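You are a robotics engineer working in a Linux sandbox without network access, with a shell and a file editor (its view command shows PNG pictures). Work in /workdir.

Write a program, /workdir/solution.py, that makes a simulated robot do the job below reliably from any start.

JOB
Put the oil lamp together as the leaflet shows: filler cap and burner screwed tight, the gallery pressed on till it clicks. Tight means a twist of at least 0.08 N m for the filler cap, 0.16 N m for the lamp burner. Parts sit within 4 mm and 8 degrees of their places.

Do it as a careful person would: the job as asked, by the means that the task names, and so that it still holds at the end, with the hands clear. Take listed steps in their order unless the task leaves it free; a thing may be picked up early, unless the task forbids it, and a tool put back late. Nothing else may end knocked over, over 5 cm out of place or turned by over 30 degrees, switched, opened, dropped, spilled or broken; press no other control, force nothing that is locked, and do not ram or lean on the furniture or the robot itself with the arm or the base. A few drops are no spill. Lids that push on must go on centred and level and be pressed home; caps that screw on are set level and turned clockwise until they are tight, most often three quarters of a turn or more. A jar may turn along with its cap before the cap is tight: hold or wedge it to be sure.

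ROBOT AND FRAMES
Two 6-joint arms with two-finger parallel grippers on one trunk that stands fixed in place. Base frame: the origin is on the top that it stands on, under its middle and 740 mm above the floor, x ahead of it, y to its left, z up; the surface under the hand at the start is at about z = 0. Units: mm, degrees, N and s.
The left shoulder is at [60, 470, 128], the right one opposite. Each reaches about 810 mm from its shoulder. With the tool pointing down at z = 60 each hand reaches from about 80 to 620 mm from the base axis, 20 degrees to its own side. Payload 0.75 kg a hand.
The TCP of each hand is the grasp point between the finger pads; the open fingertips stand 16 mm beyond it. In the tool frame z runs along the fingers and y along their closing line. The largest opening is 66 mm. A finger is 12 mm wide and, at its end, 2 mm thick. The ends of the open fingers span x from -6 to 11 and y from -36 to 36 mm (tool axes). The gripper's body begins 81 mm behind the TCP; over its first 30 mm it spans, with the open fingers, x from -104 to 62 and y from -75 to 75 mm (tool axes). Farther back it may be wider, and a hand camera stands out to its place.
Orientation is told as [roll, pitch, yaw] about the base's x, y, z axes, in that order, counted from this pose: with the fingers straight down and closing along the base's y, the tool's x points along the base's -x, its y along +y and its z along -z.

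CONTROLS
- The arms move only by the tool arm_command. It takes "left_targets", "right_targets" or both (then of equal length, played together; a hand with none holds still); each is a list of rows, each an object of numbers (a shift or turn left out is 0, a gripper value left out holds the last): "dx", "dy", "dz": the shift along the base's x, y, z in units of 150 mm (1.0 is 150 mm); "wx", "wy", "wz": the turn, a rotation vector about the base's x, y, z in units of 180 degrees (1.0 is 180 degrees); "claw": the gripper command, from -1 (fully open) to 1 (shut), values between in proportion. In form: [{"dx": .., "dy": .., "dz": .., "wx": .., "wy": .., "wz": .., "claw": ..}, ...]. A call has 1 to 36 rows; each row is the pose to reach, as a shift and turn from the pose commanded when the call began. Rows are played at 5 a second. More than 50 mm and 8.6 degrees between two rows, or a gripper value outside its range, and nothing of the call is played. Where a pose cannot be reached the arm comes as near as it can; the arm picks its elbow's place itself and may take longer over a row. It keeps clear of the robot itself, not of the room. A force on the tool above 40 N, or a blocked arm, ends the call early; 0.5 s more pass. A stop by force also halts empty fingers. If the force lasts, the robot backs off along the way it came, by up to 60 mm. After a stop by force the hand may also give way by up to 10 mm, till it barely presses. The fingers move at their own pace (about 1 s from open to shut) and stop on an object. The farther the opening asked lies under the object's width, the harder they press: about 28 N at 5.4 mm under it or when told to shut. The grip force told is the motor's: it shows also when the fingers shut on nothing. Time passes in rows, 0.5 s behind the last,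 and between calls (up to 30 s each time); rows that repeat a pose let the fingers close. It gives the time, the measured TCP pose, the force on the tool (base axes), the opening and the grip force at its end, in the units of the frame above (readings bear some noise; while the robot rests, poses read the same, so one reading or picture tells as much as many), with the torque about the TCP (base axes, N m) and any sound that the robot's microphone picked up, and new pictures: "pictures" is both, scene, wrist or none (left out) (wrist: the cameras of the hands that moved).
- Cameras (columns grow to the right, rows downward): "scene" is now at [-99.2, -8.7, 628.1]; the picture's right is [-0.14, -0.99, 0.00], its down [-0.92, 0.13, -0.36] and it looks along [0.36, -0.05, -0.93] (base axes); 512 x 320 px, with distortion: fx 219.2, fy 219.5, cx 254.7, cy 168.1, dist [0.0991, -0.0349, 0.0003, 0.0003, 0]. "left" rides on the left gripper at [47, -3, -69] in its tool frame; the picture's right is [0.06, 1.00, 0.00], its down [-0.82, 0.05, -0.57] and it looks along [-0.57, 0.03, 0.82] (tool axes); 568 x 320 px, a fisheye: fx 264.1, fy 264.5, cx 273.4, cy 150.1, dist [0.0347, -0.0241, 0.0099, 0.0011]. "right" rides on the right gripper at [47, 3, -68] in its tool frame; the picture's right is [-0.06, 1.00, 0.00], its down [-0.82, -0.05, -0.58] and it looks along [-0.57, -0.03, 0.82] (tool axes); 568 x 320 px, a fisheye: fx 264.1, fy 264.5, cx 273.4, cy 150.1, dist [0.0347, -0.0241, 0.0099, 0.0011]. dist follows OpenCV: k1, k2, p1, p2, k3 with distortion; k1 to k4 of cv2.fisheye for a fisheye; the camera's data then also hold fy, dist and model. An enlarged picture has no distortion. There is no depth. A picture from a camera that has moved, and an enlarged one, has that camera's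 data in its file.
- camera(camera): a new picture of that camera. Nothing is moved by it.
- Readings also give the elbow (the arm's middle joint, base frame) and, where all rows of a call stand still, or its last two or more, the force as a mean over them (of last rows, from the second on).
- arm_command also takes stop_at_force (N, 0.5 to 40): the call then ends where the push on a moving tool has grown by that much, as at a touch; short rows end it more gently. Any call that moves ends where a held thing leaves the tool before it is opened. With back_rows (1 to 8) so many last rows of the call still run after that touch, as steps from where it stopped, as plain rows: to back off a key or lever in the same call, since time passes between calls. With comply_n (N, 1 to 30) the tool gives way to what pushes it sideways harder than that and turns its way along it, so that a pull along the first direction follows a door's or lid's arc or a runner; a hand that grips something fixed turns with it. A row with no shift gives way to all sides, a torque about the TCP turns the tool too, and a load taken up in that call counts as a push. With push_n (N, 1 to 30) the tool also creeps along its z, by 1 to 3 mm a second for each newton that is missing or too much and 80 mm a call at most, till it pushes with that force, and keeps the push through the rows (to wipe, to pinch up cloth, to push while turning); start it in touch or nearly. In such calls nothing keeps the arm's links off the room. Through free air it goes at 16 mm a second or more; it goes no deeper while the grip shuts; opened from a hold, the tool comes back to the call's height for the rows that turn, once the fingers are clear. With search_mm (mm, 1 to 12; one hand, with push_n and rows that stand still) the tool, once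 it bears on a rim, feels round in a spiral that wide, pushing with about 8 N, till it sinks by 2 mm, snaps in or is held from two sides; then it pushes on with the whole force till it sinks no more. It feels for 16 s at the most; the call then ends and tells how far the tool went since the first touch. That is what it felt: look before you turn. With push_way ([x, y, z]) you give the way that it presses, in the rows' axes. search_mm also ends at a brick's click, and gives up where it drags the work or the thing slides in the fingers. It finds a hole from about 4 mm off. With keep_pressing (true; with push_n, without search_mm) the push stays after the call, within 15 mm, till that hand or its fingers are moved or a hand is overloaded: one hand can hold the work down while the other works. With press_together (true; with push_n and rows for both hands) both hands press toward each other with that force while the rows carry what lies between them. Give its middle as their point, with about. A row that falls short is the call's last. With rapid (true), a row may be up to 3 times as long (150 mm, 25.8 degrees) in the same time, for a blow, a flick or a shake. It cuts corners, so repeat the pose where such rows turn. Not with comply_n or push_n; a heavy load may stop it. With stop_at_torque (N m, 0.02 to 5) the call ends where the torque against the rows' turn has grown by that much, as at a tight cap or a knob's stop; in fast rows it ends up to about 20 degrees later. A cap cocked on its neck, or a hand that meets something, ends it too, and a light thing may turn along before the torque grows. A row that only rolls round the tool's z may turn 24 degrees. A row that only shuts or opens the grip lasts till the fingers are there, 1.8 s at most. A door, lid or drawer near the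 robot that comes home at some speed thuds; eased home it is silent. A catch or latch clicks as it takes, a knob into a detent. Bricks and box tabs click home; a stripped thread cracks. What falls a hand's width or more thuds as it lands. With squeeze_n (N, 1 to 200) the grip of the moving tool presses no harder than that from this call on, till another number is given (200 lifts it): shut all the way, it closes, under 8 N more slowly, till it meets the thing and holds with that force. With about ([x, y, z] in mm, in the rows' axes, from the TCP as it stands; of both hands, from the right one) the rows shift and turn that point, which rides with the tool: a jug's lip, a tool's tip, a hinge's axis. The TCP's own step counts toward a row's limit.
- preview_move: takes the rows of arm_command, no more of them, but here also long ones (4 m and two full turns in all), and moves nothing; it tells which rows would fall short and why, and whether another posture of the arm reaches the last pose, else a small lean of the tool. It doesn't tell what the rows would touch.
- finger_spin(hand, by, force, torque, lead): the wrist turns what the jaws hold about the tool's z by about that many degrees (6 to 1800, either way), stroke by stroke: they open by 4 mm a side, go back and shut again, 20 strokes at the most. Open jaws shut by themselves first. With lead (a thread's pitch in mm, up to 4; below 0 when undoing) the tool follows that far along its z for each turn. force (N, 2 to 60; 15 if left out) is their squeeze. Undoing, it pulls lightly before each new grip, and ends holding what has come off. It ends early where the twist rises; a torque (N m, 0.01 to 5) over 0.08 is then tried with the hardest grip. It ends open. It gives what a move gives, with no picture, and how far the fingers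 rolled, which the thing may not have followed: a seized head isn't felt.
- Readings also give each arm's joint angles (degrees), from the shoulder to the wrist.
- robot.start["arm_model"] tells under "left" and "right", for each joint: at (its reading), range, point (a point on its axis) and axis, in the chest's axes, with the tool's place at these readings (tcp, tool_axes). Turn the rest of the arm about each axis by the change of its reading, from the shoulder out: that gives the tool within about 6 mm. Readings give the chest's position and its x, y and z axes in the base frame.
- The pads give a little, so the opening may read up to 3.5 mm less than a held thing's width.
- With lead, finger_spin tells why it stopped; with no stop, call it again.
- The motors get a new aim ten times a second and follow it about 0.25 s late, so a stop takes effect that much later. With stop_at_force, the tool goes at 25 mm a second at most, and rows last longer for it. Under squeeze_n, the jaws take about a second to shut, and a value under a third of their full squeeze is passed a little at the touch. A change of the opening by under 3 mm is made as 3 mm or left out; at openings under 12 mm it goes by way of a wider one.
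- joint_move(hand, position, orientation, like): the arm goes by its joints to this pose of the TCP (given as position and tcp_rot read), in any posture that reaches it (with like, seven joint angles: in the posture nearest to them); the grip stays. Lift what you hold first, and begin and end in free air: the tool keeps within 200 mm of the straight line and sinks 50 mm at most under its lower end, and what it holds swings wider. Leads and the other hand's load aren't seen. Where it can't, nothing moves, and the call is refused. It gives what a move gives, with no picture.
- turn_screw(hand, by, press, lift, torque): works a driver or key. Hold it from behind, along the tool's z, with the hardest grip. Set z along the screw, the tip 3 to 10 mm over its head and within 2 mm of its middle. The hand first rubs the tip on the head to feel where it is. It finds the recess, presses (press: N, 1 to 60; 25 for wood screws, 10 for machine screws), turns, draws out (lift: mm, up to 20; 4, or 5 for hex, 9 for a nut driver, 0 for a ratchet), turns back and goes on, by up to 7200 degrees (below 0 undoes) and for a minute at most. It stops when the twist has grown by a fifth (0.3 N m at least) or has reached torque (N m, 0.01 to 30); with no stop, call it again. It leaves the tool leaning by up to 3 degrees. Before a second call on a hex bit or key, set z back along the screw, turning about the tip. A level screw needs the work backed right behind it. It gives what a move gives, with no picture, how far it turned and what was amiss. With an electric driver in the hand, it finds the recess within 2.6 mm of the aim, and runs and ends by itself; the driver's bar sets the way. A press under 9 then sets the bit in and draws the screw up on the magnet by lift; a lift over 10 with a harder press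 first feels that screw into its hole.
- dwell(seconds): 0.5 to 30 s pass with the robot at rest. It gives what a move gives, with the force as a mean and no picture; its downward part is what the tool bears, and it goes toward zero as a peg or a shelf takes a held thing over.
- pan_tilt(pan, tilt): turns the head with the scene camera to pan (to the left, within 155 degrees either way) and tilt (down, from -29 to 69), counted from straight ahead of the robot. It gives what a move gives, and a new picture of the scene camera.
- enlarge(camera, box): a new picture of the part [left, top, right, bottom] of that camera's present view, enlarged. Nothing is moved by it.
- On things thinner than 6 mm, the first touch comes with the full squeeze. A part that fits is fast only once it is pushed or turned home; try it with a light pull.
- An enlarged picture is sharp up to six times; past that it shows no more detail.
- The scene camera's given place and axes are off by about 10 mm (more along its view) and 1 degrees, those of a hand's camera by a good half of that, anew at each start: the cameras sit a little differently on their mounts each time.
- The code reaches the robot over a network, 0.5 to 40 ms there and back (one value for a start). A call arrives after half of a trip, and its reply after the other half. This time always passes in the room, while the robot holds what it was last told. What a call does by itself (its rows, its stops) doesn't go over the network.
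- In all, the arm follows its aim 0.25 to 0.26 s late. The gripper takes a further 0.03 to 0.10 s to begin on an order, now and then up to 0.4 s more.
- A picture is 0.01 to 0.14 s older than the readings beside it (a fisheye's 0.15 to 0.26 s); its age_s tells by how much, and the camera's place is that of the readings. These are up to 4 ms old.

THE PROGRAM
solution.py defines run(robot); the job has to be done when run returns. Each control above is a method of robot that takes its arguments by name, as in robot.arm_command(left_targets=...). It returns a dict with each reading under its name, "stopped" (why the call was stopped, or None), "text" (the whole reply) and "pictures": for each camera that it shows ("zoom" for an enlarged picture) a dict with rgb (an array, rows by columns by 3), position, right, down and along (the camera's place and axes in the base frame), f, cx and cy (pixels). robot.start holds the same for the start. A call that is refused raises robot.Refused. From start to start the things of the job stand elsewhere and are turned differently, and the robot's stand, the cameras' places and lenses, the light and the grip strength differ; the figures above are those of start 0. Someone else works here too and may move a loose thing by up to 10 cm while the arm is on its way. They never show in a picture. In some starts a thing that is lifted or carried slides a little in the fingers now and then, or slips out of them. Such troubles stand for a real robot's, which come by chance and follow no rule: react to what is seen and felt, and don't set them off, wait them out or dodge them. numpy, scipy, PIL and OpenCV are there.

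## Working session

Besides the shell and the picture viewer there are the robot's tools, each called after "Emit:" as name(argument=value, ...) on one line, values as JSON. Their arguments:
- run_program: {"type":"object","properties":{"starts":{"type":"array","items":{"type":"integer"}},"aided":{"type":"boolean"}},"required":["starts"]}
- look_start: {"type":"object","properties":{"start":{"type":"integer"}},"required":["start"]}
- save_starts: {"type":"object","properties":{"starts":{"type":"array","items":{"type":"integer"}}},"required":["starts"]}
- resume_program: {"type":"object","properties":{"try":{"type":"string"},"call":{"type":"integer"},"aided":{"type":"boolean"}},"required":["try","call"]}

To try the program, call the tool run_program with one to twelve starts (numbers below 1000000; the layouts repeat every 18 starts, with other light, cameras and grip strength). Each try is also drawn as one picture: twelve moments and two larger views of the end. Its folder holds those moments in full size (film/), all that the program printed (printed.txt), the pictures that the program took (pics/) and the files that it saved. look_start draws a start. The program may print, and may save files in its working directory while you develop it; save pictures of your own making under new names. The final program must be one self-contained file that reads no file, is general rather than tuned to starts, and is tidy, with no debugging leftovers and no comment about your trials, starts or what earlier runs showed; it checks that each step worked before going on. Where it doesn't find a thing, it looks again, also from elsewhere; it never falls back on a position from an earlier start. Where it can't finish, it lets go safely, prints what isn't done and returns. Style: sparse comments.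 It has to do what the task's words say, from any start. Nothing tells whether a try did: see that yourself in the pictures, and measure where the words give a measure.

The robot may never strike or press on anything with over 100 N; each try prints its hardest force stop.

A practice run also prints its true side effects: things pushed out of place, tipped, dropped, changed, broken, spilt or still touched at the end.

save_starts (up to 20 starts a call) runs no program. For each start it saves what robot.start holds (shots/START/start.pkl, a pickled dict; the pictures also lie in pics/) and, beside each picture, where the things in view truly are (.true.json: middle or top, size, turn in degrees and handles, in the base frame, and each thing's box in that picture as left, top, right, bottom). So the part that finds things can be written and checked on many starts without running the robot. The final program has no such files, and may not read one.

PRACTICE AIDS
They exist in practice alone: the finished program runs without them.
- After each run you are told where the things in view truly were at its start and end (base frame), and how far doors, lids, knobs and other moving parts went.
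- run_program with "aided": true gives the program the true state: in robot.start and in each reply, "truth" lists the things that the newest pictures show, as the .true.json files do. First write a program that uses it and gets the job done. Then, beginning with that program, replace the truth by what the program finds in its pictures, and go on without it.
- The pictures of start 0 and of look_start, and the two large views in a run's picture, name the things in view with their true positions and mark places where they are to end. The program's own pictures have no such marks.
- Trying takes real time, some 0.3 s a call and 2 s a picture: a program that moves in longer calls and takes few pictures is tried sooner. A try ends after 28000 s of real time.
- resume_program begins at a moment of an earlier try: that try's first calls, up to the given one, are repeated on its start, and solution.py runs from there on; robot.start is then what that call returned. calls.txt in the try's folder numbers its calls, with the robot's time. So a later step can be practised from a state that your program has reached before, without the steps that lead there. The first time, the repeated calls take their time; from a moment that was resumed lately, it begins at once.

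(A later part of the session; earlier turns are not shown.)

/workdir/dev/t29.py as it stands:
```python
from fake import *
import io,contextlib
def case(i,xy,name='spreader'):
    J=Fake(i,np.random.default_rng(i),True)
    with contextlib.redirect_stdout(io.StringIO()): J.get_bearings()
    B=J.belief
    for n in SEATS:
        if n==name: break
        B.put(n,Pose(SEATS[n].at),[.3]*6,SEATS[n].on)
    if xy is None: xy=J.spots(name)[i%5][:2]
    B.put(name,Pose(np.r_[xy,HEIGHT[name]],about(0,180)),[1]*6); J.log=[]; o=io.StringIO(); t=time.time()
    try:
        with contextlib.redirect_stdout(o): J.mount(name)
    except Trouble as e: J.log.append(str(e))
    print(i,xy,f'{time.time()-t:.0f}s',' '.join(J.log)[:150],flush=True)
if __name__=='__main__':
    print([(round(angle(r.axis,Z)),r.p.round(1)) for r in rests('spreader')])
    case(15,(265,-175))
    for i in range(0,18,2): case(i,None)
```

```bash
cd /workdir && cat src/70_moves.py
```

```text
# ---------------------------------------------------------------- picking up and putting down

Plan = namedtuple("Plan", "hand grip target")
YAWS = np.arange(-180, 180, 15.0)
STAND_OFF, LIFT = 55.0, 30.0
RAISING_TILTS = (66, 62, 70, 58, 50, 44, -44, -50, -54)
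TIPPING_TILTS = (-135, -128, -140, -120, 135, 128)


def hold(name, tilt):
    if name == "spreader" and abs(tilt) > 150:
        return BY_THE_STEM
    return FROM_THE_FOOT.get(name, GRIPS[name]) if abs(tilt) > 100 else GRIPS[name]


def grip_pose(name, yaw, tilt):
    """The tool's pose in the frame of the part that it holds."""
    R, grip = tool_axes(yaw, tilt), hold(name, tilt)
    cos, sin = heading(tilt)[:2]
    corner = (14.5 - grip.depth) * (max(cos, 0) - 1) + max(8.3 * sin, -3 * sin)
    return Pose(Z * (grip.height + corner) - R @ (Z * grip.depth), R)


def backed(tool, distance):
    return tool.shifted(-distance * tool.axis)


def loose_opening(name, tilt=0):
    return min(FULL_OPEN, hold(name, tilt).width + 14) if name in GRIPS else 0.0


def spun(pose):
    return [pose @ Pose(R=about(2, yaw)) for yaw in YAWS]


def laid_out(name, pose, spots):
    """A lying pose, moved to the first of these spots and turned every way."""
    middle = pose @ (Z * GRIPS[name].height) * [1, 1, 0]
    return [pose.turned(about(2, yaw), middle).shifted(spot - middle) for spot in spots[:20] for yaw in YAWS[::2]]


def toppling(name):
    """A pose on the table from which a part that stood on its head falls on its side."""
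    pose = Pose(R=about(1, 118))
    return pose.shifted(-Z * min((pose @ np.c_[s.a[:, 0], 0 * s.a[:, 0], s.a[:, 1]])[:, 2].min() for s in SHAPES[name]))


def indifferent(plan):
    return 0.0


class Moves(Finding):
    def __init__(self, robot):
        super().__init__(robot)
        self.snags = {hand: [] for hand in SIDES}
        self.origin, self.width = None, 0.0
        self.fast = {"stand"}

    def seat(self, name):
        return self.pose(SEATS[name].on) @ Pose(SEATS[name].at)

    def lying(self, name):
        return 30 < angle(self.pose(name).axis, Z) < 150

    def inverted(self, name):
        return angle(self.pose(name).axis, Z) >= 150

    def merits(self, hand, name, tools, rise, opening=None, patience=np.inf):
        """How well the hand can come, go and rise at these poses; less where it has failed before."""
        p, R = np.array([t.p for t in tools]), np.array([t.R for t in tools])
        stops = [p, p - R[..., 2] * STAND_OFF / 2, p - R[..., 2] * STAND_OFF, p + Z * rise]
        q = np.array([self.belief.joints(hand, at, R) for at in stops])
        room = slack(q).min(0)
        room[~(np.ptp(q, axis=0).max(1) < 70)] = -99
        clear = np.full(len(p), -99.0)
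        if (room > 3).any():
            clear[room > 3] = np.min([self.room.clearance(hand, each[room > 3], opening or loose_opening(name),
                                                          skip=[name], tips=False, alone=True) for each in q], 0)
        stretch = np.nan_to_num(q[..., 2].min(0))
        snagged = np.zeros(len(p))
        for snag in self.snags[hand]:
            snagged += (np.linalg.norm(p - snag.p, axis=1) < 40) * ramp(np.einsum("nij,ij->n", R, snag.R), 2.7, 3)
        merit = room.clip(0, 20) / 20 + clear.clip(0, 20) / 10 + stretch.clip(0, 55) / 30 - snagged
        return np.where((clear > 3) & (snagged < patience), merit, -np.inf)

    def grips(self, name, part, tilt):
        yaws = np.arange(-180, 180, 60.0) if name == "ring" else YAWS
        if 30 < angle(part.axis, Z) < 150:
            yaws = bearing(part.R.T @ Z) + np.array([0, 180, 14, -14, 166, -166])
        return [grip_pose(name, yaw, tilt) for yaw in yaws]

    def reach(self, hand, name, part, tilts, rise=LIFT):
        """The merit of the best grip on a part at this pose."""
        return max(self.merits(hand, name, [part @ grip for grip in self.grips(name, part, tilt)], rise).max()
                   for tilt in tilts)

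    def gets_to(self, name, plan):
        start, goal = (self.joints(plan.hand, pose)
                       for pose in (parking(plan.hand), backed(self.pose(name) @ plan.grip, STAND_OFF)))
        return self.room.route(plan.hand, start, goal, FULL_OPEN, alone=True) is not None

    def first_reached(self, name, rated):
        """The best of these rated plans to which there is a clear way."""
        for _, plan in sorted(rated, key=lambda r: -r[0])[:40]:
            if self.gets_to(name, plan):
                return plan
        self.snags = {hand: [] for hand in SIDES}
        self.lose(name, f"no way to reach the {name}")

    def handiest(self, name, grips, liking=indifferent):
        """The hand, and the one of these poses on a part, that suit best."""
        part, found = self.pose(name), []
        for hand, arm in self.arms.items():
            for grip, merit in zip(grips, self.merits(hand, name, [part @ grip for grip in grips], 0)):
                if merit > -np.inf:
                    plan = Plan(hand, grip, part)
                    found.append((merit + liking(plan) - np.abs(self.joints(hand, part @ grip) - arm.q).max() / 300, plan))
        return self.first_reached(name, found)

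    def plans(self, name, targets, rise, tilts, liking):
        """Ways to take a part to one of the targets, the best first."""
        part, found = self.pose(name), []
        for hand in SIDES if targets else ():
            for rank, tilt in enumerate(tilts):
                grips, opening = self.grips(name, part, tilt), loose_opening(name, tilt)
                take = self.merits(hand, name, [part @ grip for grip in grips], LIFT, opening, patience=1.4)
                if take.max() == -np.inf:
                    continue
                ends = [target @ grip for target in targets for grip in self.grips(name, target, tilt)]
                put = self.merits(hand, name, ends, rise, opening)
                starts = {i: self.joints(hand, part @ grips[i]) for i in np.argsort(-take)[:12] if take[i] > -np.inf}
                goals = {j: self.joints(hand, ends[j]) for j in np.argsort(-put)[:24] if put[j] > -np.inf}
                for i, j in product(starts, goals):
                    plan = Plan(hand, grips[i], ends[j] @ grips[i].inv)
                    turn = np.abs(goals[j] - starts[i]).max()
                    found.append((take[i] + put[j] + liking(plan) - 0.25 * rank - turn / 300, plan))
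        return [plan for _, plan in sorted(found, key=lambda f: -f[0])]

    def choose(self, name, targets, rise, tilts, liking=indifferent):
        """The best plan with a clear way for the load."""
        part = self.pose(name)
        for plan in self.plans(name, targets, rise, tilts, liking)[:30]:
            start, goal = (self.joints(plan.hand, (pose @ plan.grip).shifted(Z * up))
                           for pose, up in ((part, self.lift(name)), (plan.target, rise)))
            load = [(name, plan.grip.inv)]
            if self.room.route(plan.hand, start, goal, GRIPS[name].width, load, alone=True) is not None \
                    and self.gets_to(name, plan):
                return plan
        return None

    def sight(self, hand, name):
        """Look at a part that the hand is about to touch."""
        B, before = self.belief, self.pose(name)
        loose, turn = "stand" if B.on_lamp(name) else name, 3 * self.lying(name)
        B.doubt(loose, [1, 1, 0, 0, 0, 0] if B.on_lamp(name) else [2, 2, 0, 0, 0, turn])
        view = self.picture_of(hand, before @ part_balls(name)[:, :3], 20)
        nudge = Shift({name: [14, 14, turn, 3 * turn, 3 * turn, 4 * turn]}, [name])
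        shares = self.observe_anew(view, B.parts, self.shoves(name) if B.on_lamp(name) else [nudge])
        if shares.get(name, 0) < (0.33 if name in ("chimney", "shade") else 0.45):
            self.lose(name, f"the {name} is not where it was")
        if norm(self.pose(name).p - before.p) > 12:
            raise Trouble(f"the {name} has shifted")

    def reach_for(self, name, plan, opening, run_up=18):
        """Bring the hand to a short way before its place on a part. Returns that place."""
        hand = plan.hand
        self.park(OTHER[hand])
        self.travel(hand, backed(self.pose(name) @ plan.grip, STAND_OFF), FULL_OPEN)
        if not self.belief.on_lamp(name) and self.refresh():
            raise Trouble("things have been moved")
        self.sight(hand, name)
        goal = self.pose(name) @ plan.grip
        self.approach(hand, goal, goal.axis, run_up, opening=opening)
        self.sight(hand, name)
        return self.pose(name) @ plan.grip

    def lose(self, name, why):
        """Give up a step, and the belief of where a loose part is."""
        if name not in self.fast:
            self.belief.forget(name)
        raise Trouble(why)

    def shut(self, hand, name):
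        """Shut the fingers on a part. Returns its pose in the tool's frame."""
        if norm(self.arms[hand].reading("wrist_force")) > 12:
            self.arms[hand].settle()
        self.arms[hand].settle(0.0, squeeze_n=200)
        self.origin, self.width = self.pose(name), self.arms[hand].opening
        return self.pose(hand).inv @ self.origin

    def close_on(self, hand, name):
        B, held = self.belief, self.shut(hand, name)
        grip = hold(name, angle(held.axis, -Z))
        if abs(self.width + 1.5 - grip.width) > 3.5:
            self.lose(name, f"the fingers missed the {name}")
        middle = held @ (Z * grip.height)
        held = held.turned(swing(held.axis, held.axis * [1, 0, 1]), middle).shifted(-middle * Y)
        B.put(name, held, spread(held, middle, [0.8, 0.4, 0.8], [SWAY[name], 0.8, 0.8]), hand)

    def grasp(self, name, plan):
        goal = self.reach_for(name, plan, loose_opening(name, angle(plan.grip.axis, -Z)))
        if self.creep(plan.hand, goal, goal.axis) > 4:
            self.lose(name, f"the fingers caught on the way to the {name}")
        self.close_on(plan.hand, name)

    def lift(self, name):
        """How far a part has to rise to be clear of the table, and of the lamp if it lies on or round that."""
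        B, points = self.belief, self.pose(name) @ part_balls(name)[:, :3]
        aside = norm((points.mean(0) - self.pose("stand").p)[:2]) - RADIUS[name]
        tops = [self.pose(other).p[2] + HEIGHT[other] for other in B.parts if B.on_lamp(other) and RADIUS[other] > aside + 3]
        return max([LIFT] + [top + 10 - points[:, 2].min() for top in tops])

    def raise_held(self, hand, name):
        self.arms[hand].load = GRIPS[name].mass
        self.glide(hand, self.pose(hand).shifted(Z * self.lift(name)), 8)
        self.check_grip(hand, name)

    def take(self, name, plan):
        self.grasp(name, plan)
        self.raise_held(plan.hand, name)

    def grips_still(self, hand):
        return self.arms[hand].opening > max(2.5, self.width - 6.5)

    def check_grip(self, hand, name):
        if not self.grips_still(hand):
            raise Trouble(f"the {name} slipped out")

    def look_at_held(self, view, name, names, shoves=()):
        """Update from a picture, allowing for the part having slid or swung in the fingers."""
        B = self.belief
        held = B.value[name]
        pinch = held @ (Z * hold(name, angle(held.axis, -Z)).height)
        if name == "chimney" and view.camera != B.parent[name]:
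            # From the side, glass has faint and doubled edges: they count only where they agree.
            B.doubt(name, spread(held, pinch, [0.5, 0, 0.5], [0, 0.3, 0]))
            return self.observe(view, names, least=0.75).get(name, 0)
        B.doubt(name, spread(held, pinch, [0.8, 0.2, 0.8], [0.2 + SWAY[name] / 3, 1.5, 0.4]))
        slip = Shift({name: spread(held, pinch, [4, 0.4, 4], [2 + SWAY[name], 7, 1])}, [name])
        slides = [Shift({name: spread(held, pinch, [3, 0.2, 3], [1, 3, 0.5])}, [name], 0.75,
                        {name: held.shifted(-down * held.axis)}) for down in (10, 20) if name == "chimney"]
        return self.observe_anew(view, names, [slip, *slides, *shoves]).get(name, 0)

    def carry(self, name, targets, rise, liking=indifferent):
        """Carry a held part to hover over the target that suits its grip best. Returns that target."""
        hand, grip = self.belief.parent[name], self.belief.value[name].inv
        arm = self.arms[hand]
        self.park(OTHER[hand])
        goals = [self.joints(hand, (target @ grip).shifted(Z * rise)) for target in targets]
        merit = self.merits(hand, name, [target @ grip for target in targets], rise)
        for i in np.flatnonzero(merit > -np.inf):
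            merit[i] += liking(Plan(hand, grip, targets[i])) - np.abs(goals[i] - arm.q).max() / 300
        for i in np.argsort(-merit)[:min(12, (merit > -np.inf).sum())]:
            if self.room.route(hand, arm.q, goals[i], arm.opening, self.carried(hand)) is not None:
                self.travel(hand, goals[i])
                self.check_grip(hand, name)
                return targets[i]
        raise Trouble(f"no way to carry the {name}")

    def over(self, name, target, height):
        """The tool's pose that holds the part at this height over the target, unturned."""
        part = self.pose(name)
        return Pose(target.p + Z * height, swing(part.axis, target.axis) @ part.R) @ self.belief.value[name].inv

    def gap(self, name, target):
        """Sideways miss, height and tilt of a part against the target."""
        local = target.inv @ self.pose(name)
        return norm(local.p[:2]), local.p[2], angle(local.axis, Z)

    def let_go(self, hand):
        self.arms[hand].settle(min(FULL_OPEN, self.arms[hand].opening + 15))
        self.arms[hand].load = 0.0

    def back_off(self, hand):
        self.glide(hand, backed(self.pose(hand), STAND_OFF), 8)

    def set_down(self, name, targets):
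        B, hand = self.belief, self.belief.parent[name]
        target = self.carry(name, targets, LIFT)
        self.look_at_held(self.picture_of(hand, self.pose(name) @ part_balls(name)[:, :3]), name, B.parts)
        self.approach(hand, self.over(name, target, 0), -Z, 8)
        self.creep(hand, self.over(name, target, -2.5), -Z, B.value[name].p)
        self.check_grip(hand, name)
        pose = self.pose(name)
        self.let_go(hand)
        B.put(name, Pose(np.r_[pose.p[:2], target.p[2]], swing(pose.axis, target.axis) @ pose.R),
              [2, 2, 0.5, 1, 1, 4] if self.lying(name) else [1.5, 1.5, 0.01, 0.01, 0.01, 2])
        self.back_off(hand)

    def spots(self, name):
        """Bare places on the table, the roomy and near ones first."""
        grid = np.array([(x, y, 0) for x in range(90, 540, 30) for y in range(-330, 331, 30)], float)
        free = self.room.free(grid, name) - RADIUS[name]
        order = np.argsort(np.linalg.norm(grid - self.pose(name).p, axis=1) / 12 - free.clip(0, 70))
        found = []
        for spot in grid[order[free[order] > 25]]:
            if all(norm(spot - other) > 50 for other in found):
                found.append(spot)
        return found

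    def put_aside(self, name):
        """Stand a held part on the table, or else put it back where it was taken from."""
        try:
            self.set_down(name, [pose for spot in self.spots(name)[:8] for pose in spun(Pose(spot))])
        except Trouble:
            if not self.belief.holder(name) or not self.grips_still(self.belief.holder(name)):
                raise
            self.set_down(name, [self.origin])

    def relay(self, name, tilts, rise):
        """Bring a part one step nearer to standing where a hand can take it to its seat."""
        part, spots = self.pose(name), self.spots(name)
        hands = [hand for hand in SIDES if self.reach(hand, name, self.seat(name), tilts, rise) > -np.inf]
        if not hands:
            raise Trouble(f"no hand reaches the {name}'s place")
        ways = [([Pose(spot) for spot in spots], RAISING_TILTS if self.lying(name) else LEANS, hands, tilts[:1])]
        topple = self.inverted(name) and name == "spreader"
        if topple:
            ways = [(laid_out(name, toppling(name), spots), BY_THE_STEM.tilts, SIDES, (80, 62))]
        elif self.inverted(name):
            ways = [(laid_out(name, rest, spots), TIPPING_TILTS, SIDES, (62, 46)) for rest in rests(name)
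                    if abs(rest.axis[2]) < 0.6]
        elif self.lying(name):
            lying = laid_out(name, part, spots)
            turning = angle(part.axis, Z) + np.array([-10, 0, -20, 10, -30, 20, 30, -40, 40, 50])
            ways.append((lying, turning, SIDES, (62, 46)))
            if all(self.reach(hand, name, part, turning[:1]) <= 3 for hand in SIDES):
                ways.append((lying, turning, SIDES, turning[:1]))
        for poses, now, hands, then in ways:
            suited = (pose for pose in poses
                      if self.roomy(name, pose) and any(self.reach(hand, name, pose, then) > 3 for hand in hands))
            for batch in iter(lambda: list(islice(suited, 12)), []):
                plan = self.choose(name, batch, LIFT, now)
                if plan is not None:
                    self.take(name, plan)
                    self.set_down(name, spun(plan.target) if plan.target.axis[2] > 0.99 else [plan.target])
                    # From the side, cap and gallery look much the same either way up.
                    if topple or (name in ("cap", "gallery") and abs(part.axis[2]) < 0.9):
                        self.find_anew(name)
                    return
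        self.move_clear(name)

    def roomy(self, name, pose):
        return self.room.free(pose @ part_balls(name)[:, :3] * [1, 1, 0], name).min() > 12

    def pinches(self, name):
        """Any holds on a fallen part that will do to move it, by the opening that they need."""
        part, found = self.pose(name), {}
        outline = np.vstack([np.linspace(s.a, s.b, 30).reshape(-1, 2) for s in SHAPES[name]])
        for height in np.linspace(0.1, 0.9, 9) * HEIGHT[name]:
            across = 2 * outline[np.abs(outline[:, 1] - height) < 7, 0].max()
            for yaw, tilt in product(YAWS, (0, 20, -20, 40, 55)):
                R = tool_axes(yaw, tilt)
                askew = abs(R[:, 1] @ part.axis)
                width = across if askew < 0.27 else askew * HEIGHT[name] + 2 * RADIUS[name] * np.sqrt(1 - askew ** 2)
                if width < 56 and (askew < 0.27 or abs(height - HEIGHT[name] / 2) < 1):
                    tool = Pose(part @ (Z * height) - 8 * R[:, 2], R)
                    lowest = min((tool @ np.array([x, 0, 14.5]))[2] for x in (-3, 8.5))
                    opening = min(FULL_OPEN, 5 * round(width / 5) + 12)
                    found.setdefault(opening, []).append(part.inv @ tool.shifted(Z * max(0, 2.5 - lowest)))
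        return found

    def move_clear(self, name):
        """Take a part that no proper grip gets at in any way, and put it down in the open."""
        B, part, pinches, found = self.belief, self.pose(name), self.pinches(name), []
        middle = Z * HEIGHT[name] / 2
        for (opening, grips), hand in product(pinches.items(), SIDES):
            merits = self.merits(hand, name, [part @ grip for grip in grips], self.lift(name), opening, patience=1.4)
            found += [(merit - norm(grip.p - middle) / 60 - opening / 40 - abs(grip.R[2, 1]), Plan(hand, grip, part))
                      for merit, grip in zip(merits, grips) if merit > -np.inf]
        plan = self.first_reached(name, found)
        resting = part.shifted(-Z * (part @ part_balls(name)[:, :3])[:, 2].min())
        targets = [pose for pose in laid_out(name, resting, self.spots(name)[:8]) if self.roomy(name, pose)]
        goal = self.reach_for(name, plan, next(opening for opening in pinches if plan.grip in pinches[opening]))
        self.creep(plan.hand, goal, goal.axis)
        held = self.shut(plan.hand, name)
        if not self.grips_still(plan.hand):
            self.lose(name, f"the fingers missed the {name}")
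        B.put(name, held, spread(held, 0, [2, 2, 2], [5, 5, 5]), plan.hand)
        self.raise_held(plan.hand, name)
        self.set_down(name, targets)
        self.find_anew(name)
```

```bash
cd /workdir && cat src/80_job.py dev/harness.py dev/go.py keep/wrapper.py
```

```text
# ---------------------------------------------------------------- the job

UPRIGHT_REACH = 550.0
FAULTS = (Trouble, ArithmeticError, LookupError, ValueError, cv2.error)


class Job(Fitting):
    def get_bearings(self):
        """Find the parts, and learn from them how arms and cameras truly stand."""
        self.room.furniture = UNSEEN
        self.park_both()
        for pan in (0, 25, -25):
            if len(self.missing) > 2 or "leaflet" not in self.landmarks:
                self.identify(self.overview(pan))
        if len(self.belief.parts) < 4:
            raise Trouble("cannot find the parts")
        for hand in SIDES:
            self.park(OTHER[hand])
            self.calibrate(hand)
            self.furnish()
        self.locate()

    def draw_stand_near(self):
        """Screwing needs an upright hand over the lamp; if none reaches that far, draw the stand a little nearer."""
        def far(point):
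            return min(self.span(hand, point) for hand in SIDES)

        self.refresh()
        stand = self.pose("stand")
        spots = np.array([stand.p + r * heading(a) for r in (0, 20, 30, 40) for a in YAWS])
        goal = min(spots[self.room.free(spots, "stand") > RADIUS["stand"] + 10], key=far, default=stand.p)
        if far(stand.p) < UPRIGHT_REACH or far(goal) > far(stand.p) - 10:
            return
        way = unit(goal - stand.p)
        hooks = [stand.inv @ Pose(stand.p + 48 * way + 30 * Z, tool_axes(bearing(way) + yaw)) for yaw in (90, -90)]
        plan = self.handiest("stand", hooks)
        hand, hook = plan.hand, self.reach_for("stand", plan, 0.0)
        self.creep(hand, hook, -Z)
        self.creep(hand, hook.shifted(goal - stand.p + 14 * way), way, push=15)
        self.belief.value["stand"] = Pose(goal, stand.R)
        self.belief.doubt("stand", [6, 6, 0, 0, 0, 0])
        self.glide(hand, self.pose(hand).shifted(-8 * way), 4)
        self.back_off(hand)
        self.look("scene", "stand")

    def check_seat(self, hand, name):
        """See that a part which has been let go sits in its place."""
        B, seat = self.belief, SEATS[name]
        placed = Pose(seat.at, B.value[name].R)
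        B.put(name, placed, [0.7, 0.7, 1.5, 1.5, 1.5, 1], seat.on)
        view = self.picture_of(hand, self.pose(name) @ part_balls(name)[:, :3], 20)
        names = [n for n in B.parts if B.on_lamp(n)]
        shifts = self.shoves(name) + [Shift({name: [4, 4, 8, 5, 5, 0]}, [name])]
        share = self.observe_anew(view, names, shifts).get(name, 0)
        miss, height, tilt = self.gap(name, self.seat(name))
        fast = name in SCREWS or name == "gallery"
        if share < 0.4 and not fast:
            B.forget(name)
            raise Trouble(f"the {name} is not on the lamp")
        if (miss > 3 or abs(height) > 3 or tilt > 6) and not fast:
            B.put(name, self.pose(name), [1, 1, 1, 2, 2, 1])
            raise Trouble(f"the {name} sits {miss:.0f} mm aside, {height:.0f} mm high and {tilt:.0f} degrees askew")
        B.put(name, placed, [0.3, 0.3, 0.3, 0.2, 0.2, 1], seat.on)
        if height > 3:
            raise Trouble(f"the {name} still stands {height:.0f} mm high")

    def attempt(self, name, holds):
        """Take a part on from wherever it has got to."""
        B = self.belief
        for lost in self.missing:
            self.retrieve(lost)
        if holds >= 2:
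            self.put_aside(name)
            self.find_anew(name)
        if B.parent[name] is None:
            self.fetch(name)
        hand = B.holder(name)
        if hand:
            self.link.heard = ""
            self.insert(name)
            if name not in SCREWS:
                self.release(hand, name)
                self.back_off(hand)
        if name in SCREWS:
            hand = self.screw(name)
            self.back_off(hand)
        if name == "gallery" and "snap" not in self.link.heard:
            hand = self.snap(name)
            self.back_off(hand)
            if "snap" not in self.link.heard:
                raise Trouble("the gallery did not click")
        self.check_seat(hand or "scene", name)

    def withdraw(self, hand):
        """Get a hand out of a tight place: up with what it holds, else open and back along its fingers."""
        B, arm = self.belief, self.arms[hand]
        arm.settle()
        for name, _ in self.carried(hand):
            if self.grips_still(hand):
                miss, height, _ = self.gap(name, self.seat(name))
                rise = SEATS[name].clear + 20 - height if miss < 30 else LIFT - self.pose(name).p[2]
                if rise > 2:
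                    self.glide(hand, self.pose(hand).shifted(Z * rise), 6)
                return
            B.forget(name)
            arm.load = 0.0
        if arm.reading("finger_force") > 5:
            arm.settle(min(FULL_OPEN, arm.opening + 16))
        if self.room.clearance(hand, arm.q, arm.opening)[0] < 20 or self.pose(hand).p[2] < 60:
            self.back_off(hand)

    def recover(self):
        for hand in SIDES:
            self.snags[hand].append(self.pose(hand))
            try:
                self.withdraw(hand)
            except FAULTS as trouble:
                print(f"The {hand} hand could not draw back: {trouble}.")

    def persist(self, step, tries):
        for left in reversed(range(tries)):
            try:
                return step()
            except FAULTS as trouble:
                if not left:
                    raise
                print(f"Trying again: {trouble}.")
                self.recover()

    def mount(self, name):
        holds = 0

        def step():
            nonlocal holds
            holds = holds % 2 + 1 if name in self.belief.value and self.belief.holder(name) else 0
            self.attempt(name, holds)

        self.persist(step, 8)
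        print(f"The {name} is on.")

    def leave(self):
        """Put down whatever is held, and take the hands away."""
        self.recover()
        for hand in SIDES:
            for name, _ in self.carried(hand):
                try:
                    self.put_aside(name)
                except FAULTS as trouble:
                    print(f"The {name} could not be put aside: {trouble}.")
        self.persist(self.park_both, 2)

    def assemble(self):
        left = list(SEATS)
        try:
            self.persist(self.get_bearings, 2)
            self.persist(self.draw_stand_near, 3)
            while left:
                self.mount(left[0])
                left.pop(0)
        except FAULTS as trouble:
            print(f"Giving up: {trouble}.")
        finally:
            print(f"Not put on: {', '.join(left)}." if left else "The lamp is put together.")
            try:
                self.leave()
            except FAULTS as trouble:
                print(f"The hands could not be taken away: {trouble}.")


def run(robot):
    Job(robot).assemble()
import sys,os,pickle,time,copy
import lib
from lib import *
np.set_printoptions(precision=1,suppress=True,linewidth=200)
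SPY=[None]
class Spy:
    def __init__(s,robot,n=0):
        SPY[0]=s
        s.r=robot; s.start=robot.start; s.Refused=robot.Refused; s.n=n; s.truth={}; s.note(robot.start); s.f=open('calls.log','w'); s.last=robot.start
    def note(s,r):
        for t in r.get('truth') or []: s.truth[t['name'].split()[-1]]=t
    def __getattr__(s,name):
        def call(**k):
            r=getattr(s.r,name)(**k); s.note(r)
            s.n+=1
            h=k.get('hand') or ('left' if 'left_targets' in k else 'right' if 'right_targets' in k else None)
            o={a:(len(b) if 'targets' in a else b) for a,b in k.items() if a!='box'}
            extra=[l for l in r['text'].split('\n') if not l.startswith(('stops so far','left_','right_','left joints','right joints','chest','head pan','time:','pictures','truth')) and l.strip()] if 'time' in r else ''
            if name=='dwell': extra=[f'{a[0]} F{r[a+"_wrist_force"][2]} T{r[a+"_torque"][2]}' for a in ('left','right')]
            print(s.n,name,o,*([r['time'],r[h+'_position'],r[h+'_tcp_rot'],'F',r[h+'_wrist_force'],'T',r[h+'_torque'],'o',r[h+'_opening'],r[h+'_finger_force']] if h else []),extra,file=s.f,flush=True)
            s.extra=extra
            if extra and name!='dwell' and 'torque grew' not in extra[0] and 'left the tool' not in extra[0] and extra!=['heard: snap']: print('   >>',s.n,name,' | '.join(extra)[:400])
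            return r
        return call
_play=Arm.play
def play(s,path,*a,**k):
    b,l=s.q,s.lead.copy(); r=_play(s,path,*a,**k)
    if not r: pickle.dump((s.name,b,l,np.array(path),s.q,s.lead.copy(),s.load),open('moves.pkl','ab'))
    return r
Arm.play=play
def overlay(B,v,names,shares):
    im=v.rgb.copy(); eye=B.eye(v.camera,v.given)
    for n in names:
        P,T=B.outline(v,n,7)
        for p in v.pixels((eye.inv@B.pose(n))@P): cv2.circle(im,tuple(np.round(p*8).astype(int)),7,(255,0,255) if shares.get(n,0)>=.4 else (255,0,0),-1,cv2.LINE_AA,3)
    cv2.putText(im,' '.join(f'{a[:3]}{b*100:.0f}' for a,b in shares.items()),(2,14),0,.45,(255,255,0))
    return im
def make(Base):
  class Dev(Base):
    nov=0; keep=True
    def observe(s,v,names=None,**k):
        B=s.belief; os.makedirs('ov',exist_ok=True); s.nov+=1
        if s.keep:
            o=copy.copy(v); del o.layers,o.tint; o._grain=None; o._blurred={}
            pickle.dump((o,names,dict(B.value),dict(B.parent),dict(B.slot),B.P.copy(),dict(B.posture),(B.mount,set(B.marked),set(B.ignored)),{a:b for a,b in s.link.state.items() if a!='pictures'}),open(f'ov/{s.nov:03d}.pkl','wb'))
        sh=super().observe(v,names,**k)
        cv2.imwrite(f'ov/{s.nov:03d}.jpg',overlay(B,v,B.parts if names is None else names,sh)[...,::-1])
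        print(f'   ov{s.nov} {v.camera} f{v.f:.0f}',' '.join(f'{a[:3]}{b*100:.0f}' for a,b in sh.items()),file=s.link.robot.f,flush=True)
        return sh
    def from_truth(s,head=102):
        T=s.link.robot.truth
        for n in SHAPES:
            if n in T and n!='burner': s.belief.put(n,Pose(np.r_[T[n]['centre'][:2],0]),[1,1,.01,.01,.01,.01])
        t=T['block']; s.room.furniture.append((Pose(t['centre'],about(2,t['yaw'])),np.array(t['size'])/2))
        t=T['leaflet']; s.room.furniture.append((Pose(t['centre'],about(2,t['yaw'])),np.array(t['size'])/2))
        t=T['burner']; R=about(2,head)@about(1,t['tilt']); s.belief.put('burner',Pose(np.array(t['centre'])-34*R[:,2],R),[3,3,1,1,1,5])
    def say(s,h,tag=''):
        a=s.arms[h]; p=s.pose(h); print(f'[{s.link.robot.n}] {tag}',p.p,'tilt %.1f'%angle(p.axis,-Z),'F',a.reading('wrist_force'),'T',a.reading('torque').round(2).tolist(),'o',a.opening,a.reading('finger_force'))
    def true(s,*names):
        r=s.link.call('camera',camera='scene'); T=s.link.robot.truth
        for n in names:
            t=T[n]; est=''
            if n in s.belief.value: p=s.pose(n); est=f"est {p@(Z*HEIGHT[n]/2)} tilt {angle(p.axis,Z):.1f}"
            print('   truth',n,t['centre'],'yaw',t['yaw'],'tilt',t['tilt'],t['foot_top_z'],est)
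    def checkpoint(s,name):
        spy=s.link.robot; s.link.robot=None
        pickle.dump((s.__dict__,spy.n,spy.truth),open(f'ck_{name}.pkl','wb')); s.link.robot=spy; print('CHECKPOINT',name,'call',spy.n,'time',s.link.state['time'])
    @classmethod
    def resume(c,robot,path):
        s=c.__new__(c); d,n,T=pickle.load(open('/workdir/runs/'+path,'rb')); s.__dict__.update(d); s.link.robot=Spy(robot,n); s.link.robot.truth={**T,**s.link.robot.truth}
        s.link.state.update({k:v for k,v in robot.start.items() if k!='pictures'})
        for a in s.arms.values():
            if 'aim' not in a.__dict__: a.aim=forward(a.side,a.q+a.give(a.q)[0]+a.__dict__.pop('lead'))
        return s
  return Dev
from harness import *
import traceback
class Go(make(Job)):
    def note(s,*a): print('#',*a,file=s.link.robot.f,flush=True)
    def cmp(s,n):
        t=s.link.robot.truth.get(n)
        if not t or n not in s.belief.value or not s.aided: return ''
        return f"truth {t['centre']} t{t['tilt']} {t['foot_top_z']} est {s.pose(n)@(Z*HEIGHT[n]/2)}"
    def mount(s,n):
        s.quiet_ck(n); t=time.time(); s.note('mount',n)
        super().mount(n); s.note('mounted',n,s.cmp(n))
    def quiet_ck(s,name):
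        spy=s.link.robot; s.link.robot=None
        pickle.dump((s.__dict__,spy.n,spy.truth),open(f'ck_{name}.pkl','wb')); s.link.robot=spy
    def grasp(s,n,plan):
        s.note('grasp',n,plan.hand,round(angle(plan.grip.axis,-Z))); super().grasp(n,plan)
    def recover(s):
        s.note('recover',s.nov,traceback.format_exc()[-900:].replace('\n',' | ')); super().recover()
    def get_bearings(s):
        t=time.time(); super().get_bearings(); s.note('bearings')
        if s.aided: s.note('errs',{n[:3]:np.round((s.pose(n)@(Z*HEIGHT[n]/2)-s.link.robot.truth[n]['centre'])[:2]).tolist() for n in SHAPES})
    def look_at_joint(s,c,n):
        r=super().look_at_joint(c,n); s.note('joint',n,c,np.array(s.gap(n,s.seat(n))),s.cmp(n)); return r
import builtins
def qprint(*a,**k):
    t=' '.join(map(str,a))
    if t.endswith('is on.'): return
    if 'bore a twist' in t: return builtins.print(t.split()[1][0]+t.split()[-3],end=' ')
    if 'dropped' in t: return
    builtins.print(t.replace('Trying again: ',f'~[{SPY[0].n}] ').replace('; the commanded pose is now the measured one',''),flush=True)
lib.print=qprint
def go(robot):
    J=Go(Spy(robot)); J.aided=bool(robot.start.get('truth')); t=time.time(); J.assemble(); print(f'total {time.time()-t:.0f}s, robot {J.link.state["time"]}, calls {J.link.robot.n}')
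def again(robot,path,names):
    J=Go.resume(robot,path); J.aided=bool(robot.start.get('truth'))
    try:
        for n in names: J.mount(n)
    finally: J.leave()
import sys; sys.path.insert(0,'/workdir/dev')
from go import *
def run(robot): go(robot)
```

```bash
cd /workdir && cat src/65_find.py src/35_parts.py
```

```text
# ---------------------------------------------------------------- knowing the table

UNSEEN = {"parts": (Pose((300, 0, 80)), np.array([600, 420, 80])),
          "behind": (Pose((650, 200, 130)), np.array([150, 300, 135]))}
MAST_FOOT = Pose((0, 0, 20)), np.array([40, 40, 25])
LEAFLET_LEAN, LEAFLET_HEIGHT, WALL_BEHIND = 27.0, 297.0, 198.0

# Where a hand goes to search: first behind the mast and under the arms, where the head cannot see.
LOOKOUTS = [np.array([x, side * y, 0.0]) for x, y in ((-100, 110), (280, 420), (150, 170), (400, 170))
            for side in (1, -1)]

# The search's score for a part that is really there; glass and bright steel show few edges.
FAIR_SCORE = {name: 0.9 for name in SHAPES} | {"cap": 1.1, "chimney": 0.62, "spreader": 0.55}


class Finding(Hands):
    def __init__(self, robot):
        super().__init__(robot)
        self.landmarks = {}
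        self.sheer = {name: 0.6 if STUFF[name] == "pale" else 0.25 for name in SHAPES}

    @property
    def missing(self):
        return [name for name in SHAPES if name not in self.belief.value]

    def span(self, hand, point):
        return norm((point - self.belief.value[hand + " base"].p)[:2])

    def landmark(self, name, height):
        given, rays = self.landmarks[name]
        return on_level(self.belief.eye("scene", given), rays, height)

    def furnish(self):
        """Place block, leaflet and wall from where the head saw them."""
        furniture = self.room.furniture = {}
        if "block" in self.landmarks:
            furniture["block"] = Pose(self.landmark("block", 10)), np.array([24, 24, 11])
        if "leaflet" in self.landmarks:
            foot = self.landmark("leaflet", 0)
            slope, x = np.polyfit(foot[:, 1], foot[:, 0], 1)
            left, right = foot[:, 1].max(), foot[:, 1].min()
            frame = Pose((x + slope * (left + right) / 2, (left + right) / 2, 0), about(2, -np.degrees(slope)))
            half = np.array([60, (left - right) / 2 + 8, LEAFLET_HEIGHT / 2 + 10])
            furniture["leaflet"] = frame @ Pose(R=about(1, LEAFLET_LEAN)) @ Pose(half * [1, 0, 1] - [3, 0, 15]), half
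            furniture["wall"] = Pose(frame.p + X * (WALL_BEHIND + 500)), np.array([500, 2000, 2000])

    def overview(self, pan):
        self.turn_head(pan, 69)
        view = stitch([self.picture("scene", (u, v), 0.39) for u in (-0.37, 0.37) for v in (-0.5, -0.05, 0.4)])
        if pan:
            self.turn_head(0, 69)
        return view

    def scan(self, view):
        """A picture's maps, with the leaflet, the wall and the known parts taken out."""
        B = self.belief
        self.pose("left")
        scan = Scan(view, B.eye(view.camera, view.given))
        if view.camera == "scene":
            foot = scan.leaflet()
            if foot is not None:
                self.landmarks.setdefault("leaflet", (view.given, view.rays(foot)))
        self.furnish()
        ground = scan.ground(np.dstack(np.meshgrid(*(np.arange(4, n, 8) for n in view.size))))
        sight = ground + (scan.eye.p - ground) * np.linspace(0.005, 1, 30)[:, None, None, None] ** 1.5
        for box in [MAST_FOOT] + [box for name, box in self.room.furniture.items() if name != "block"]:
            blocked = (box_distance(box, sight) < 0).any(0)
            scan.hidden |= cv2.resize(blocked.astype(np.uint8), tuple(view.size)) > 0
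        scan.blank(scan.hidden)
        for name in B.parts:
            if (scan.eye.inv @ B.pose(name).p)[2] > HEIGHT[name]:
                scan.explain(name, B.pose(name))
        return scan

    def identify(self, view):
        """Find the missing parts in a picture; the large ones first, as they set the camera right."""
        B, scan = self.belief, self.scan(view)
        large = [name for name in self.missing if name in ("stand", "shade")]
        for names in (large, [name for name in self.missing if name not in large] + ["block"]):
            found = scan.find(names)
            block = found.pop("block", None)
            if block and block.score > 1.3 and view.camera == "scene":
                self.landmarks.setdefault("block", (view.given, view.rays(scan.pixels(block.pose @ (Z * 10)))))
            for name, find in found.items():
                B.spot(view, name, find.pose)
            shares = self.observe(view) if found else {}
            for name in found:
                if shares.get(name, 0) < (0.48 if name == "chimney" else 0.6):
                    B.forget(name)
            scan.eye = B.eye(view.camera, view.given)
        self.furnish()

    def hand_view(self, point, distance, half, liking):
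        """A picture of a point, by the nearer hand if it can."""
        for hand in sorted(SIDES, key=lambda hand: self.span(hand, point)):
            self.park(OTHER[hand])
            if self.viewpoint(hand, point, distance, lambda s: np.where(s[:, 2] < -0.62, liking(s), -99)):
                return self.picture_of(hand, [point], half)
        return None

    def look_round(self, near):
        """Pictures to search, from ever farther afield; glass shows best at a slant."""
        def from_above(points):
            steepness = 0.75 if "chimney" in self.missing else 1
            return filter(None, (self.hand_view(point, 340, 200, lambda s: -3 * np.abs(s[:, 2] + steepness))
                                 for point in points))

        def about_each(points, radius):
            return [point + radius * heading(a) for point in points for a in (60, 180, 300)]

        if near:
            self.park_both()
            yield self.overview(0)
        yield from from_above(about_each(near, 100) + LOOKOUTS)
        for pan in (0, 60, -60):
            self.park_both()
            yield self.overview(pan)
        glimpsed = [self.belief.last_seen[name] for name in self.missing if name in self.belief.last_seen]
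        yield from from_above(about_each(glimpsed, 70))

    def locate(self):
        """Find the parts that the head has not seen standing."""
        for view in self.look_round([]) if self.missing else ():
            self.identify(view)
            if not self.missing:
                return
        for name in self.missing:
            self.retrieve(name)

    def adopt(self, name, pose):
        """Take up a pose that was searched for; one near a pose of rest on the table is made that."""
        middle, shift, turn = Z * HEIGHT[name] / 2, 2.0, 3.0
        for rest in rests(name):
            if abs(angle(rest.axis, Z) - angle(pose.axis, Z)) < 7 and abs((rest @ middle - pose @ middle)[2]) < 3.5:
                rest = rest.turned(about(2, bearing(pose.axis)), 0)
                pose = rest.shifted((pose @ middle - rest @ middle) * [1, 1, 0])
                shift, turn = (0.01, 0.01) if abs(rest.axis[2]) > 0.99 else (1.0, 1.0)
        self.belief.put(name, pose, spread(pose, pose @ middle, [2, 2, shift], [turn, turn, 4]))

    def examine(self, name, point, span):
        """Look at a place from several sides. Returns whether the part was made out there."""
        search, sights = Search(name, self.room), []

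        def liking(sight):
            hidden = self.room.distance(point - sight[:, None] * np.linspace(30, 200, 9)[:, None]).min(1) < 8
            novelty = np.min([np.linalg.norm(sight - other, axis=1) for other in sights or [0 * Z]], 0)
            return 2 * novelty.clip(0, 0.3 + 0.3 * len(sights)) - sight[:, 2] * (1 if sights else 3) - 1.5 * hidden

        while len(sights) < 4:
            view = self.hand_view(point, 200 + search.size, max(100, span + search.size), liking)
            if view is None:
                break
            sights.append(unit(point - self.eye(view.camera).p))
            self.observe(view)
            search.add(self.scan(view))
            if len(sights) > 1:
                score, pose = search.best(point, span)
                if score < 0.5 * FAIR_SCORE[name] and len(sights) > 2:
                    break
                self.adopt(name, pose)
                if score / FAIR_SCORE[name] + self.look(view.camera, name, border=25).get(name, 0) > 1.55:
                    return True
                del self.belief.value[name]
        return False

    def leads(self, name):
        """Places where a lost part may be, and how far round them: patches of its colour, the lamp, its last place."""
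        B, near = self.belief, 30 + np.hypot(RADIUS[name], HEIGHT[name] / 2)
        last = [B.last_seen[name]] if name in B.last_seen else []
        lamp = [self.pose("stand").p for p in last if "stand" in B.value and norm(self.pose("stand").p - p) < 280]
        for count, view in enumerate(self.look_round(lamp + last)):
            scan = self.scan(view)
            spots = scan.ground(scan.seeds(name), min(RADIUS[name], HEIGHT[name] / 2))
            spots = [spot for spot in spots if body_distance(spot) > 0 and abs(spot[1]) < 520]
            yield from ((spot, near) for spot in spots[:1])
            if count == 0:
                yield from ((point + Z * (50 + 50 * B.on_lamp("burner")), near + 60) for point in lamp)
                yield from ((point + Z * 20, near + 60) for point in last)
            yield from ((spot, near) for spot in spots[1:3])

    def retrieve(self, name):
        """Find a part that may have fallen or been knocked over."""
        tried = []
        for point, span in self.leads(name):
            if all(norm((point - before)[:2]) > 30 or abs(span - reach) > 1 for before, reach in tried):
                if self.examine(name, point, span):
                    return
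                tried.append((point, span))
                if len(tried) == 14:
                    break
        raise Trouble(f"cannot find the {name}")

    def find_anew(self, name):
        self.belief.forget(name)
        self.retrieve(name)

    def follow_lamp(self):
        """Find the half-built lamp again after it has been moved."""
        B = self.belief
        B.doubt("stand", [45, 45, 0, 0, 0, 0])
        view = self.picture_of("scene", [self.pose("stand").p], 190)
        if max(self.observe(view, [name for name in B.parts if B.on_lamp(name)]).values(), default=0) < 0.5:
            raise Trouble("cannot see the lamp")

    def refresh(self):
        """Check from the head that the loose things are still in place, and find those that are not."""
        B = self.belief
        poses = {name: self.pose(name) for name in B.parts if B.parent[name] is None}
        view = self.picture_of("scene", [pose @ (Z * z) for pose in poses.values() for z in (0, 60)], 90)
        scan = Scan(view, self.eye("scene"))
        bare = {name: scan.bare_share(name, pose) for name, pose in poses.items()}
        moved = [name for name in poses if bare[name] > self.sheer[name]
                 and (name != "chimney" or self.look("scene", name).get(name, 1) < 0.5)]
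        for name in moved:
            if name == "stand" and B.on_lamp("font"):
                self.follow_lamp()
            else:
                B.forget(name)
                self.identify(self.picture_of("scene", [poses[name].p + Z * 30], 150))
                if name in self.missing:
                    self.retrieve(name)
            if norm(self.pose(name).p - poses[name].p) < 8:
                self.sheer[name] = bare[name] + 0.15
        if "block" in self.landmarks and scan.bare_share("block", Pose(self.landmark("block", 10) - 10 * Z)) > 0.5:
            del self.landmarks["block"]
            self.identify(self.overview(0))
        return bool(moved)

    def mark(self, name):
        """Learn how the font's filler or the ring's spokes are turned."""
        B = self.belief
        for camera in ("scene", *SIDES):
            if name in B.marked:
                return
            if camera in SIDES:
                self.park(OTHER[camera])
                if not self.viewpoint(camera, self.pose(name) @ (Z * HEIGHT[name]), 220, lambda s: -s[:, 2]):
                    continue
            view = self.picture_of(camera, self.pose(name) @ part_balls(name)[:, :3], 20)
            if self.observe(view).get(name, 0) > 0.5:
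                B.find_mark(view, name)
        if name not in B.marked:
            raise Trouble(f"cannot see how the {name} is turned")


# ---------------------------------------------------------------- the parts

FILLER = Lathe([(0, 41), (11.5, 41), (11.5, 42.8), (7.3, 42.8), (7.3, 50), (6.3, 51), (5.3, 51), (5.3, 50.8),
                (0, 50.8)], at=(50, 0, 0))
SPOKES = Lines(*[[r * heading(a) + s * heading(a + 90) + 3.3 * Z for r in (23, 51)]
                 for a in (0, 120, 240) for s in (-2.5, 2.5)])
MARKS = {"font": FILLER, "ring": SPOKES}
SHAPES = {
    "stand": [Lathe([(0, 0), (80, 0), (80, 5), (72.8, 11), (72, 26), (68.7, 26), (67, 10), (0, 10)])],
    "font": [Lathe([(0, 0), (62, 0), (66, 2.2), (66, 35), (64.8, 38), (19, 45), (19, 60), (14.3, 60), (14.3, 44),
                    (0, 44)])],
    "cap": [Lathe([(7.6, 0), (12.4, 0), (12.4, 13), (6, 14.5), (0, 15), (0, 8), (7.6, 8)])],
    "burner": [Lathe([(0, 0), (12.5, 0), (13.8, 1.5), (13.8, 8), (21.8, 8), (21.8, 24), (16, 24), (16, 42),
                      (14.6, 43.5), (7.6, 43.5), (7.6, 67), (6.7, 68), (5, 68), (4.5, 50), (0, 50)])],
    "ring": [Lathe([(52, 0), (63, 0), (63, 12.3), (61.3, 12.3), (59.7, 3.3), (52, 3.3)]),
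             Lathe([(16.5, 0), (21.1, 0), (21.1, 10), (16.5, 10)])],
    "wick": [Lathe([(8, 0), (11.1, 0), (11.1, 24.5), (10.5, 25.7), (8, 25.7)])],
    "spreader": [Lathe([(0, 0), (3, 0), (4, 1), (4, 18), (7, 18), (7, 31), (9.5, 31), (9.5, 32.5), (0, 32.5)])],
    "gallery": [Lathe([(16, 0), (23.5, 0), (24.6, 5), (25.4, 10), (25.7, 28), (24, 28), (22.5, 17), (22, 13.2),
                       (12.4, 13.2), (12.4, 10), (16, 10)])],
    "chimney": [Lathe([(19, 0), (21.6, 0), (21.6, 22), (25.1, 39.5), (25.1, 55), (17.6, 93), (17.6, 150),
                       (15, 150), (15, 93), (22.5, 55), (22.5, 39.5), (19, 22)], glass=True)],
    "shade": [Lathe([(55.7, 0), (58.4, 0), (58.4, 12), (57.7, 23), (56.2, 31), (51.4, 43.5), (47.2, 52), (42, 60),
                     (35.3, 65.5), (30, 69.5), (30, 88), (27, 88), (27, 68), (50, 42)])],
}
RADIUS = {name: max(s.a[:, 0].max() for s in shapes if isinstance(s, Lathe)) for name, shapes in SHAPES.items()}
HEIGHT = {name: max(s.a[:, 1].max() for s in shapes if isinstance(s, Lathe)) for name, shapes in SHAPES.items()}

# Where the fingers hold it (height on the part, depth on the tool), its width there, the tool's tilts, its mass.
Grip = namedtuple("Grip", "height depth width tilts mass")
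LEANS = (0, 10, -10, 20, -20, 30, 40)
GRIPS = {
    "font": Grip(54, 9, 38, LEANS[:6], 0.3),
    "cap": Grip(9, 10.5, 24.8, LEANS, 0.02),
    "burner": Grip(35, 8, 31.2, LEANS, 0.1),
    "ring": Grip(6, 11, 42.2, LEANS[:6], 0.08),
    "wick": Grip(17, 6, 22.2, LEANS, 0.0),
    "spreader": Grip(30, 7, 19, LEANS, 0.01),
    "gallery": Grip(19, 6, 51.2, LEANS, 0.04),
    "chimney": Grip(125, 0, 35.2, (30, 20, 40, 10, 50, 0, 60, -20), 0.06),
    "shade": Grip(80, 5, 60, (60, 55, 65, 70), 0.2),
}
# Degrees by which a part may sit cocked between the pads; the spreader is held by a thin disc.
SWAY = {name: 6.0 if name == "spreader" else 0.6 for name in GRIPS}
FROM_THE_FOOT = {"burner": Grip(16, 11.5, 43.6, (), 0.1), "cap": Grip(5.7, 10.5, 24.8, (), 0.02),
                 "spreader": Grip(21, 9, 14, (), 0.01)}
BY_THE_STEM = Grip(11, 8, 8, (180, -170, 170), 0.01)

# In the leaflet's order: what it goes on and where; how far above that it is clear of the lamp,
# first meets a close fit, and rests at most before it is screwed or pressed home; its play there.
Seat = namedtuple("Seat", "on at clear entry rest play")
SEATS = {
    "font": Seat("stand", (0, 0, 10), 16, 16, 3, 1.5),
    "cap": Seat("font", (50, 0, 43), 17, 8, 7.2, 0.8),
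    "burner": Seat("font", (0, 0, 52), 12, 8, 6.6, 0.8),
    "ring": Seat("burner", (0, 0, 24), 44, 19.5, 2.5, 0.8),
    "wick": Seat("burner", (0, 0, 43.5), 24.5, 24.5, 2.5, 0.7),
    "spreader": Seat("burner", (0, 0, 50), 19, 18, 2.5, 0.7),
    "gallery": Seat("burner", (0, 0, 34), 49, 39, 4.5, 0.8),
    "chimney": Seat("gallery", (0, 0, 13.2), 36, 15, 3, 1.3),
    "shade": Seat("ring", (0, 0, 3.3), 170, 9, 3, 1.3),
}
```

```bash
cd /workdir && cat dev/t30.py; ls runs/055_start3003 | head; cat runs/055_start3003/printed.txt; sed -n 484,500p runs/055_start3003/calls.txt | cut -c1-200; cat runs/055_start3015/printed.txt
```

```text
from t29 import *
name=sys.argv[1]
class Stop(Exception): pass
def once(s,n):
    s.log.append('CLEAR')
    if s.log.count('CLEAR')>1: raise Stop
    Job.move_clear(s,n)
Fake.move_clear=once
for i in map(int,sys.argv[2:]):
    try: case(i,None,name)
    except Stop: print(i,name,'stuck',flush=True)
calls.txt
film
film.png
pics
printed.txt
solution.py
The font is on.
The cap bore a twist of 0.19 N m.
The cap bore a twist of 0.15 N m.
The cap is on.
The burner bore a twist of 0.29 N m.
The burner bore a twist of 0.27 N m.
The burner is on.
The ring is on.
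The wick is on.
Trying again: things have been moved.
Trying again: the fingers missed the spreader.
Trying again: the fingers missed the spreader.
Trying again: the fingers missed the spreader.
Trying again: the right hand met something.
Trying again: no way to reach the spreader.
Trying again: no way to reach the spreader.
Giving up: no way to reach the spreader.
Not put on: spreader, gallery, chimney, shade.
484 661.0 s enlarge
485 661.3 s enlarge
486 665.6 s arm_command
487 670.1 s arm_command
488 670.1 s enlarge
489 670.2 s enlarge
490 674.5 s arm_command
491 676.8 s arm_command
492 677.8 s pan_tilt
493 677.8 s enlarge
494 677.9 s enlarge
495 677.9 s enlarge
496 677.9 s enlarge
497 678.0 s enlarge
498 678.0 s enlarge
499 682.0 s arm_command
500 682.0 s enlarge
The font is on.
The cap bore a twist of 0.26 N m.
The cap bore a twist of 0.19 N m.
The cap is on.
Trying again: the fingers missed the burner.
Trying again: the fingers missed the burner.
The burner bore a twist of 0.26 N m.
The burner bore a twist of 0.26 N m.
The burner is on.
The ring is on.
The wick is on.
The spreader is on.
The gallery is on.
The chimney is on.
The shade is on.
The lamp is put together.
```

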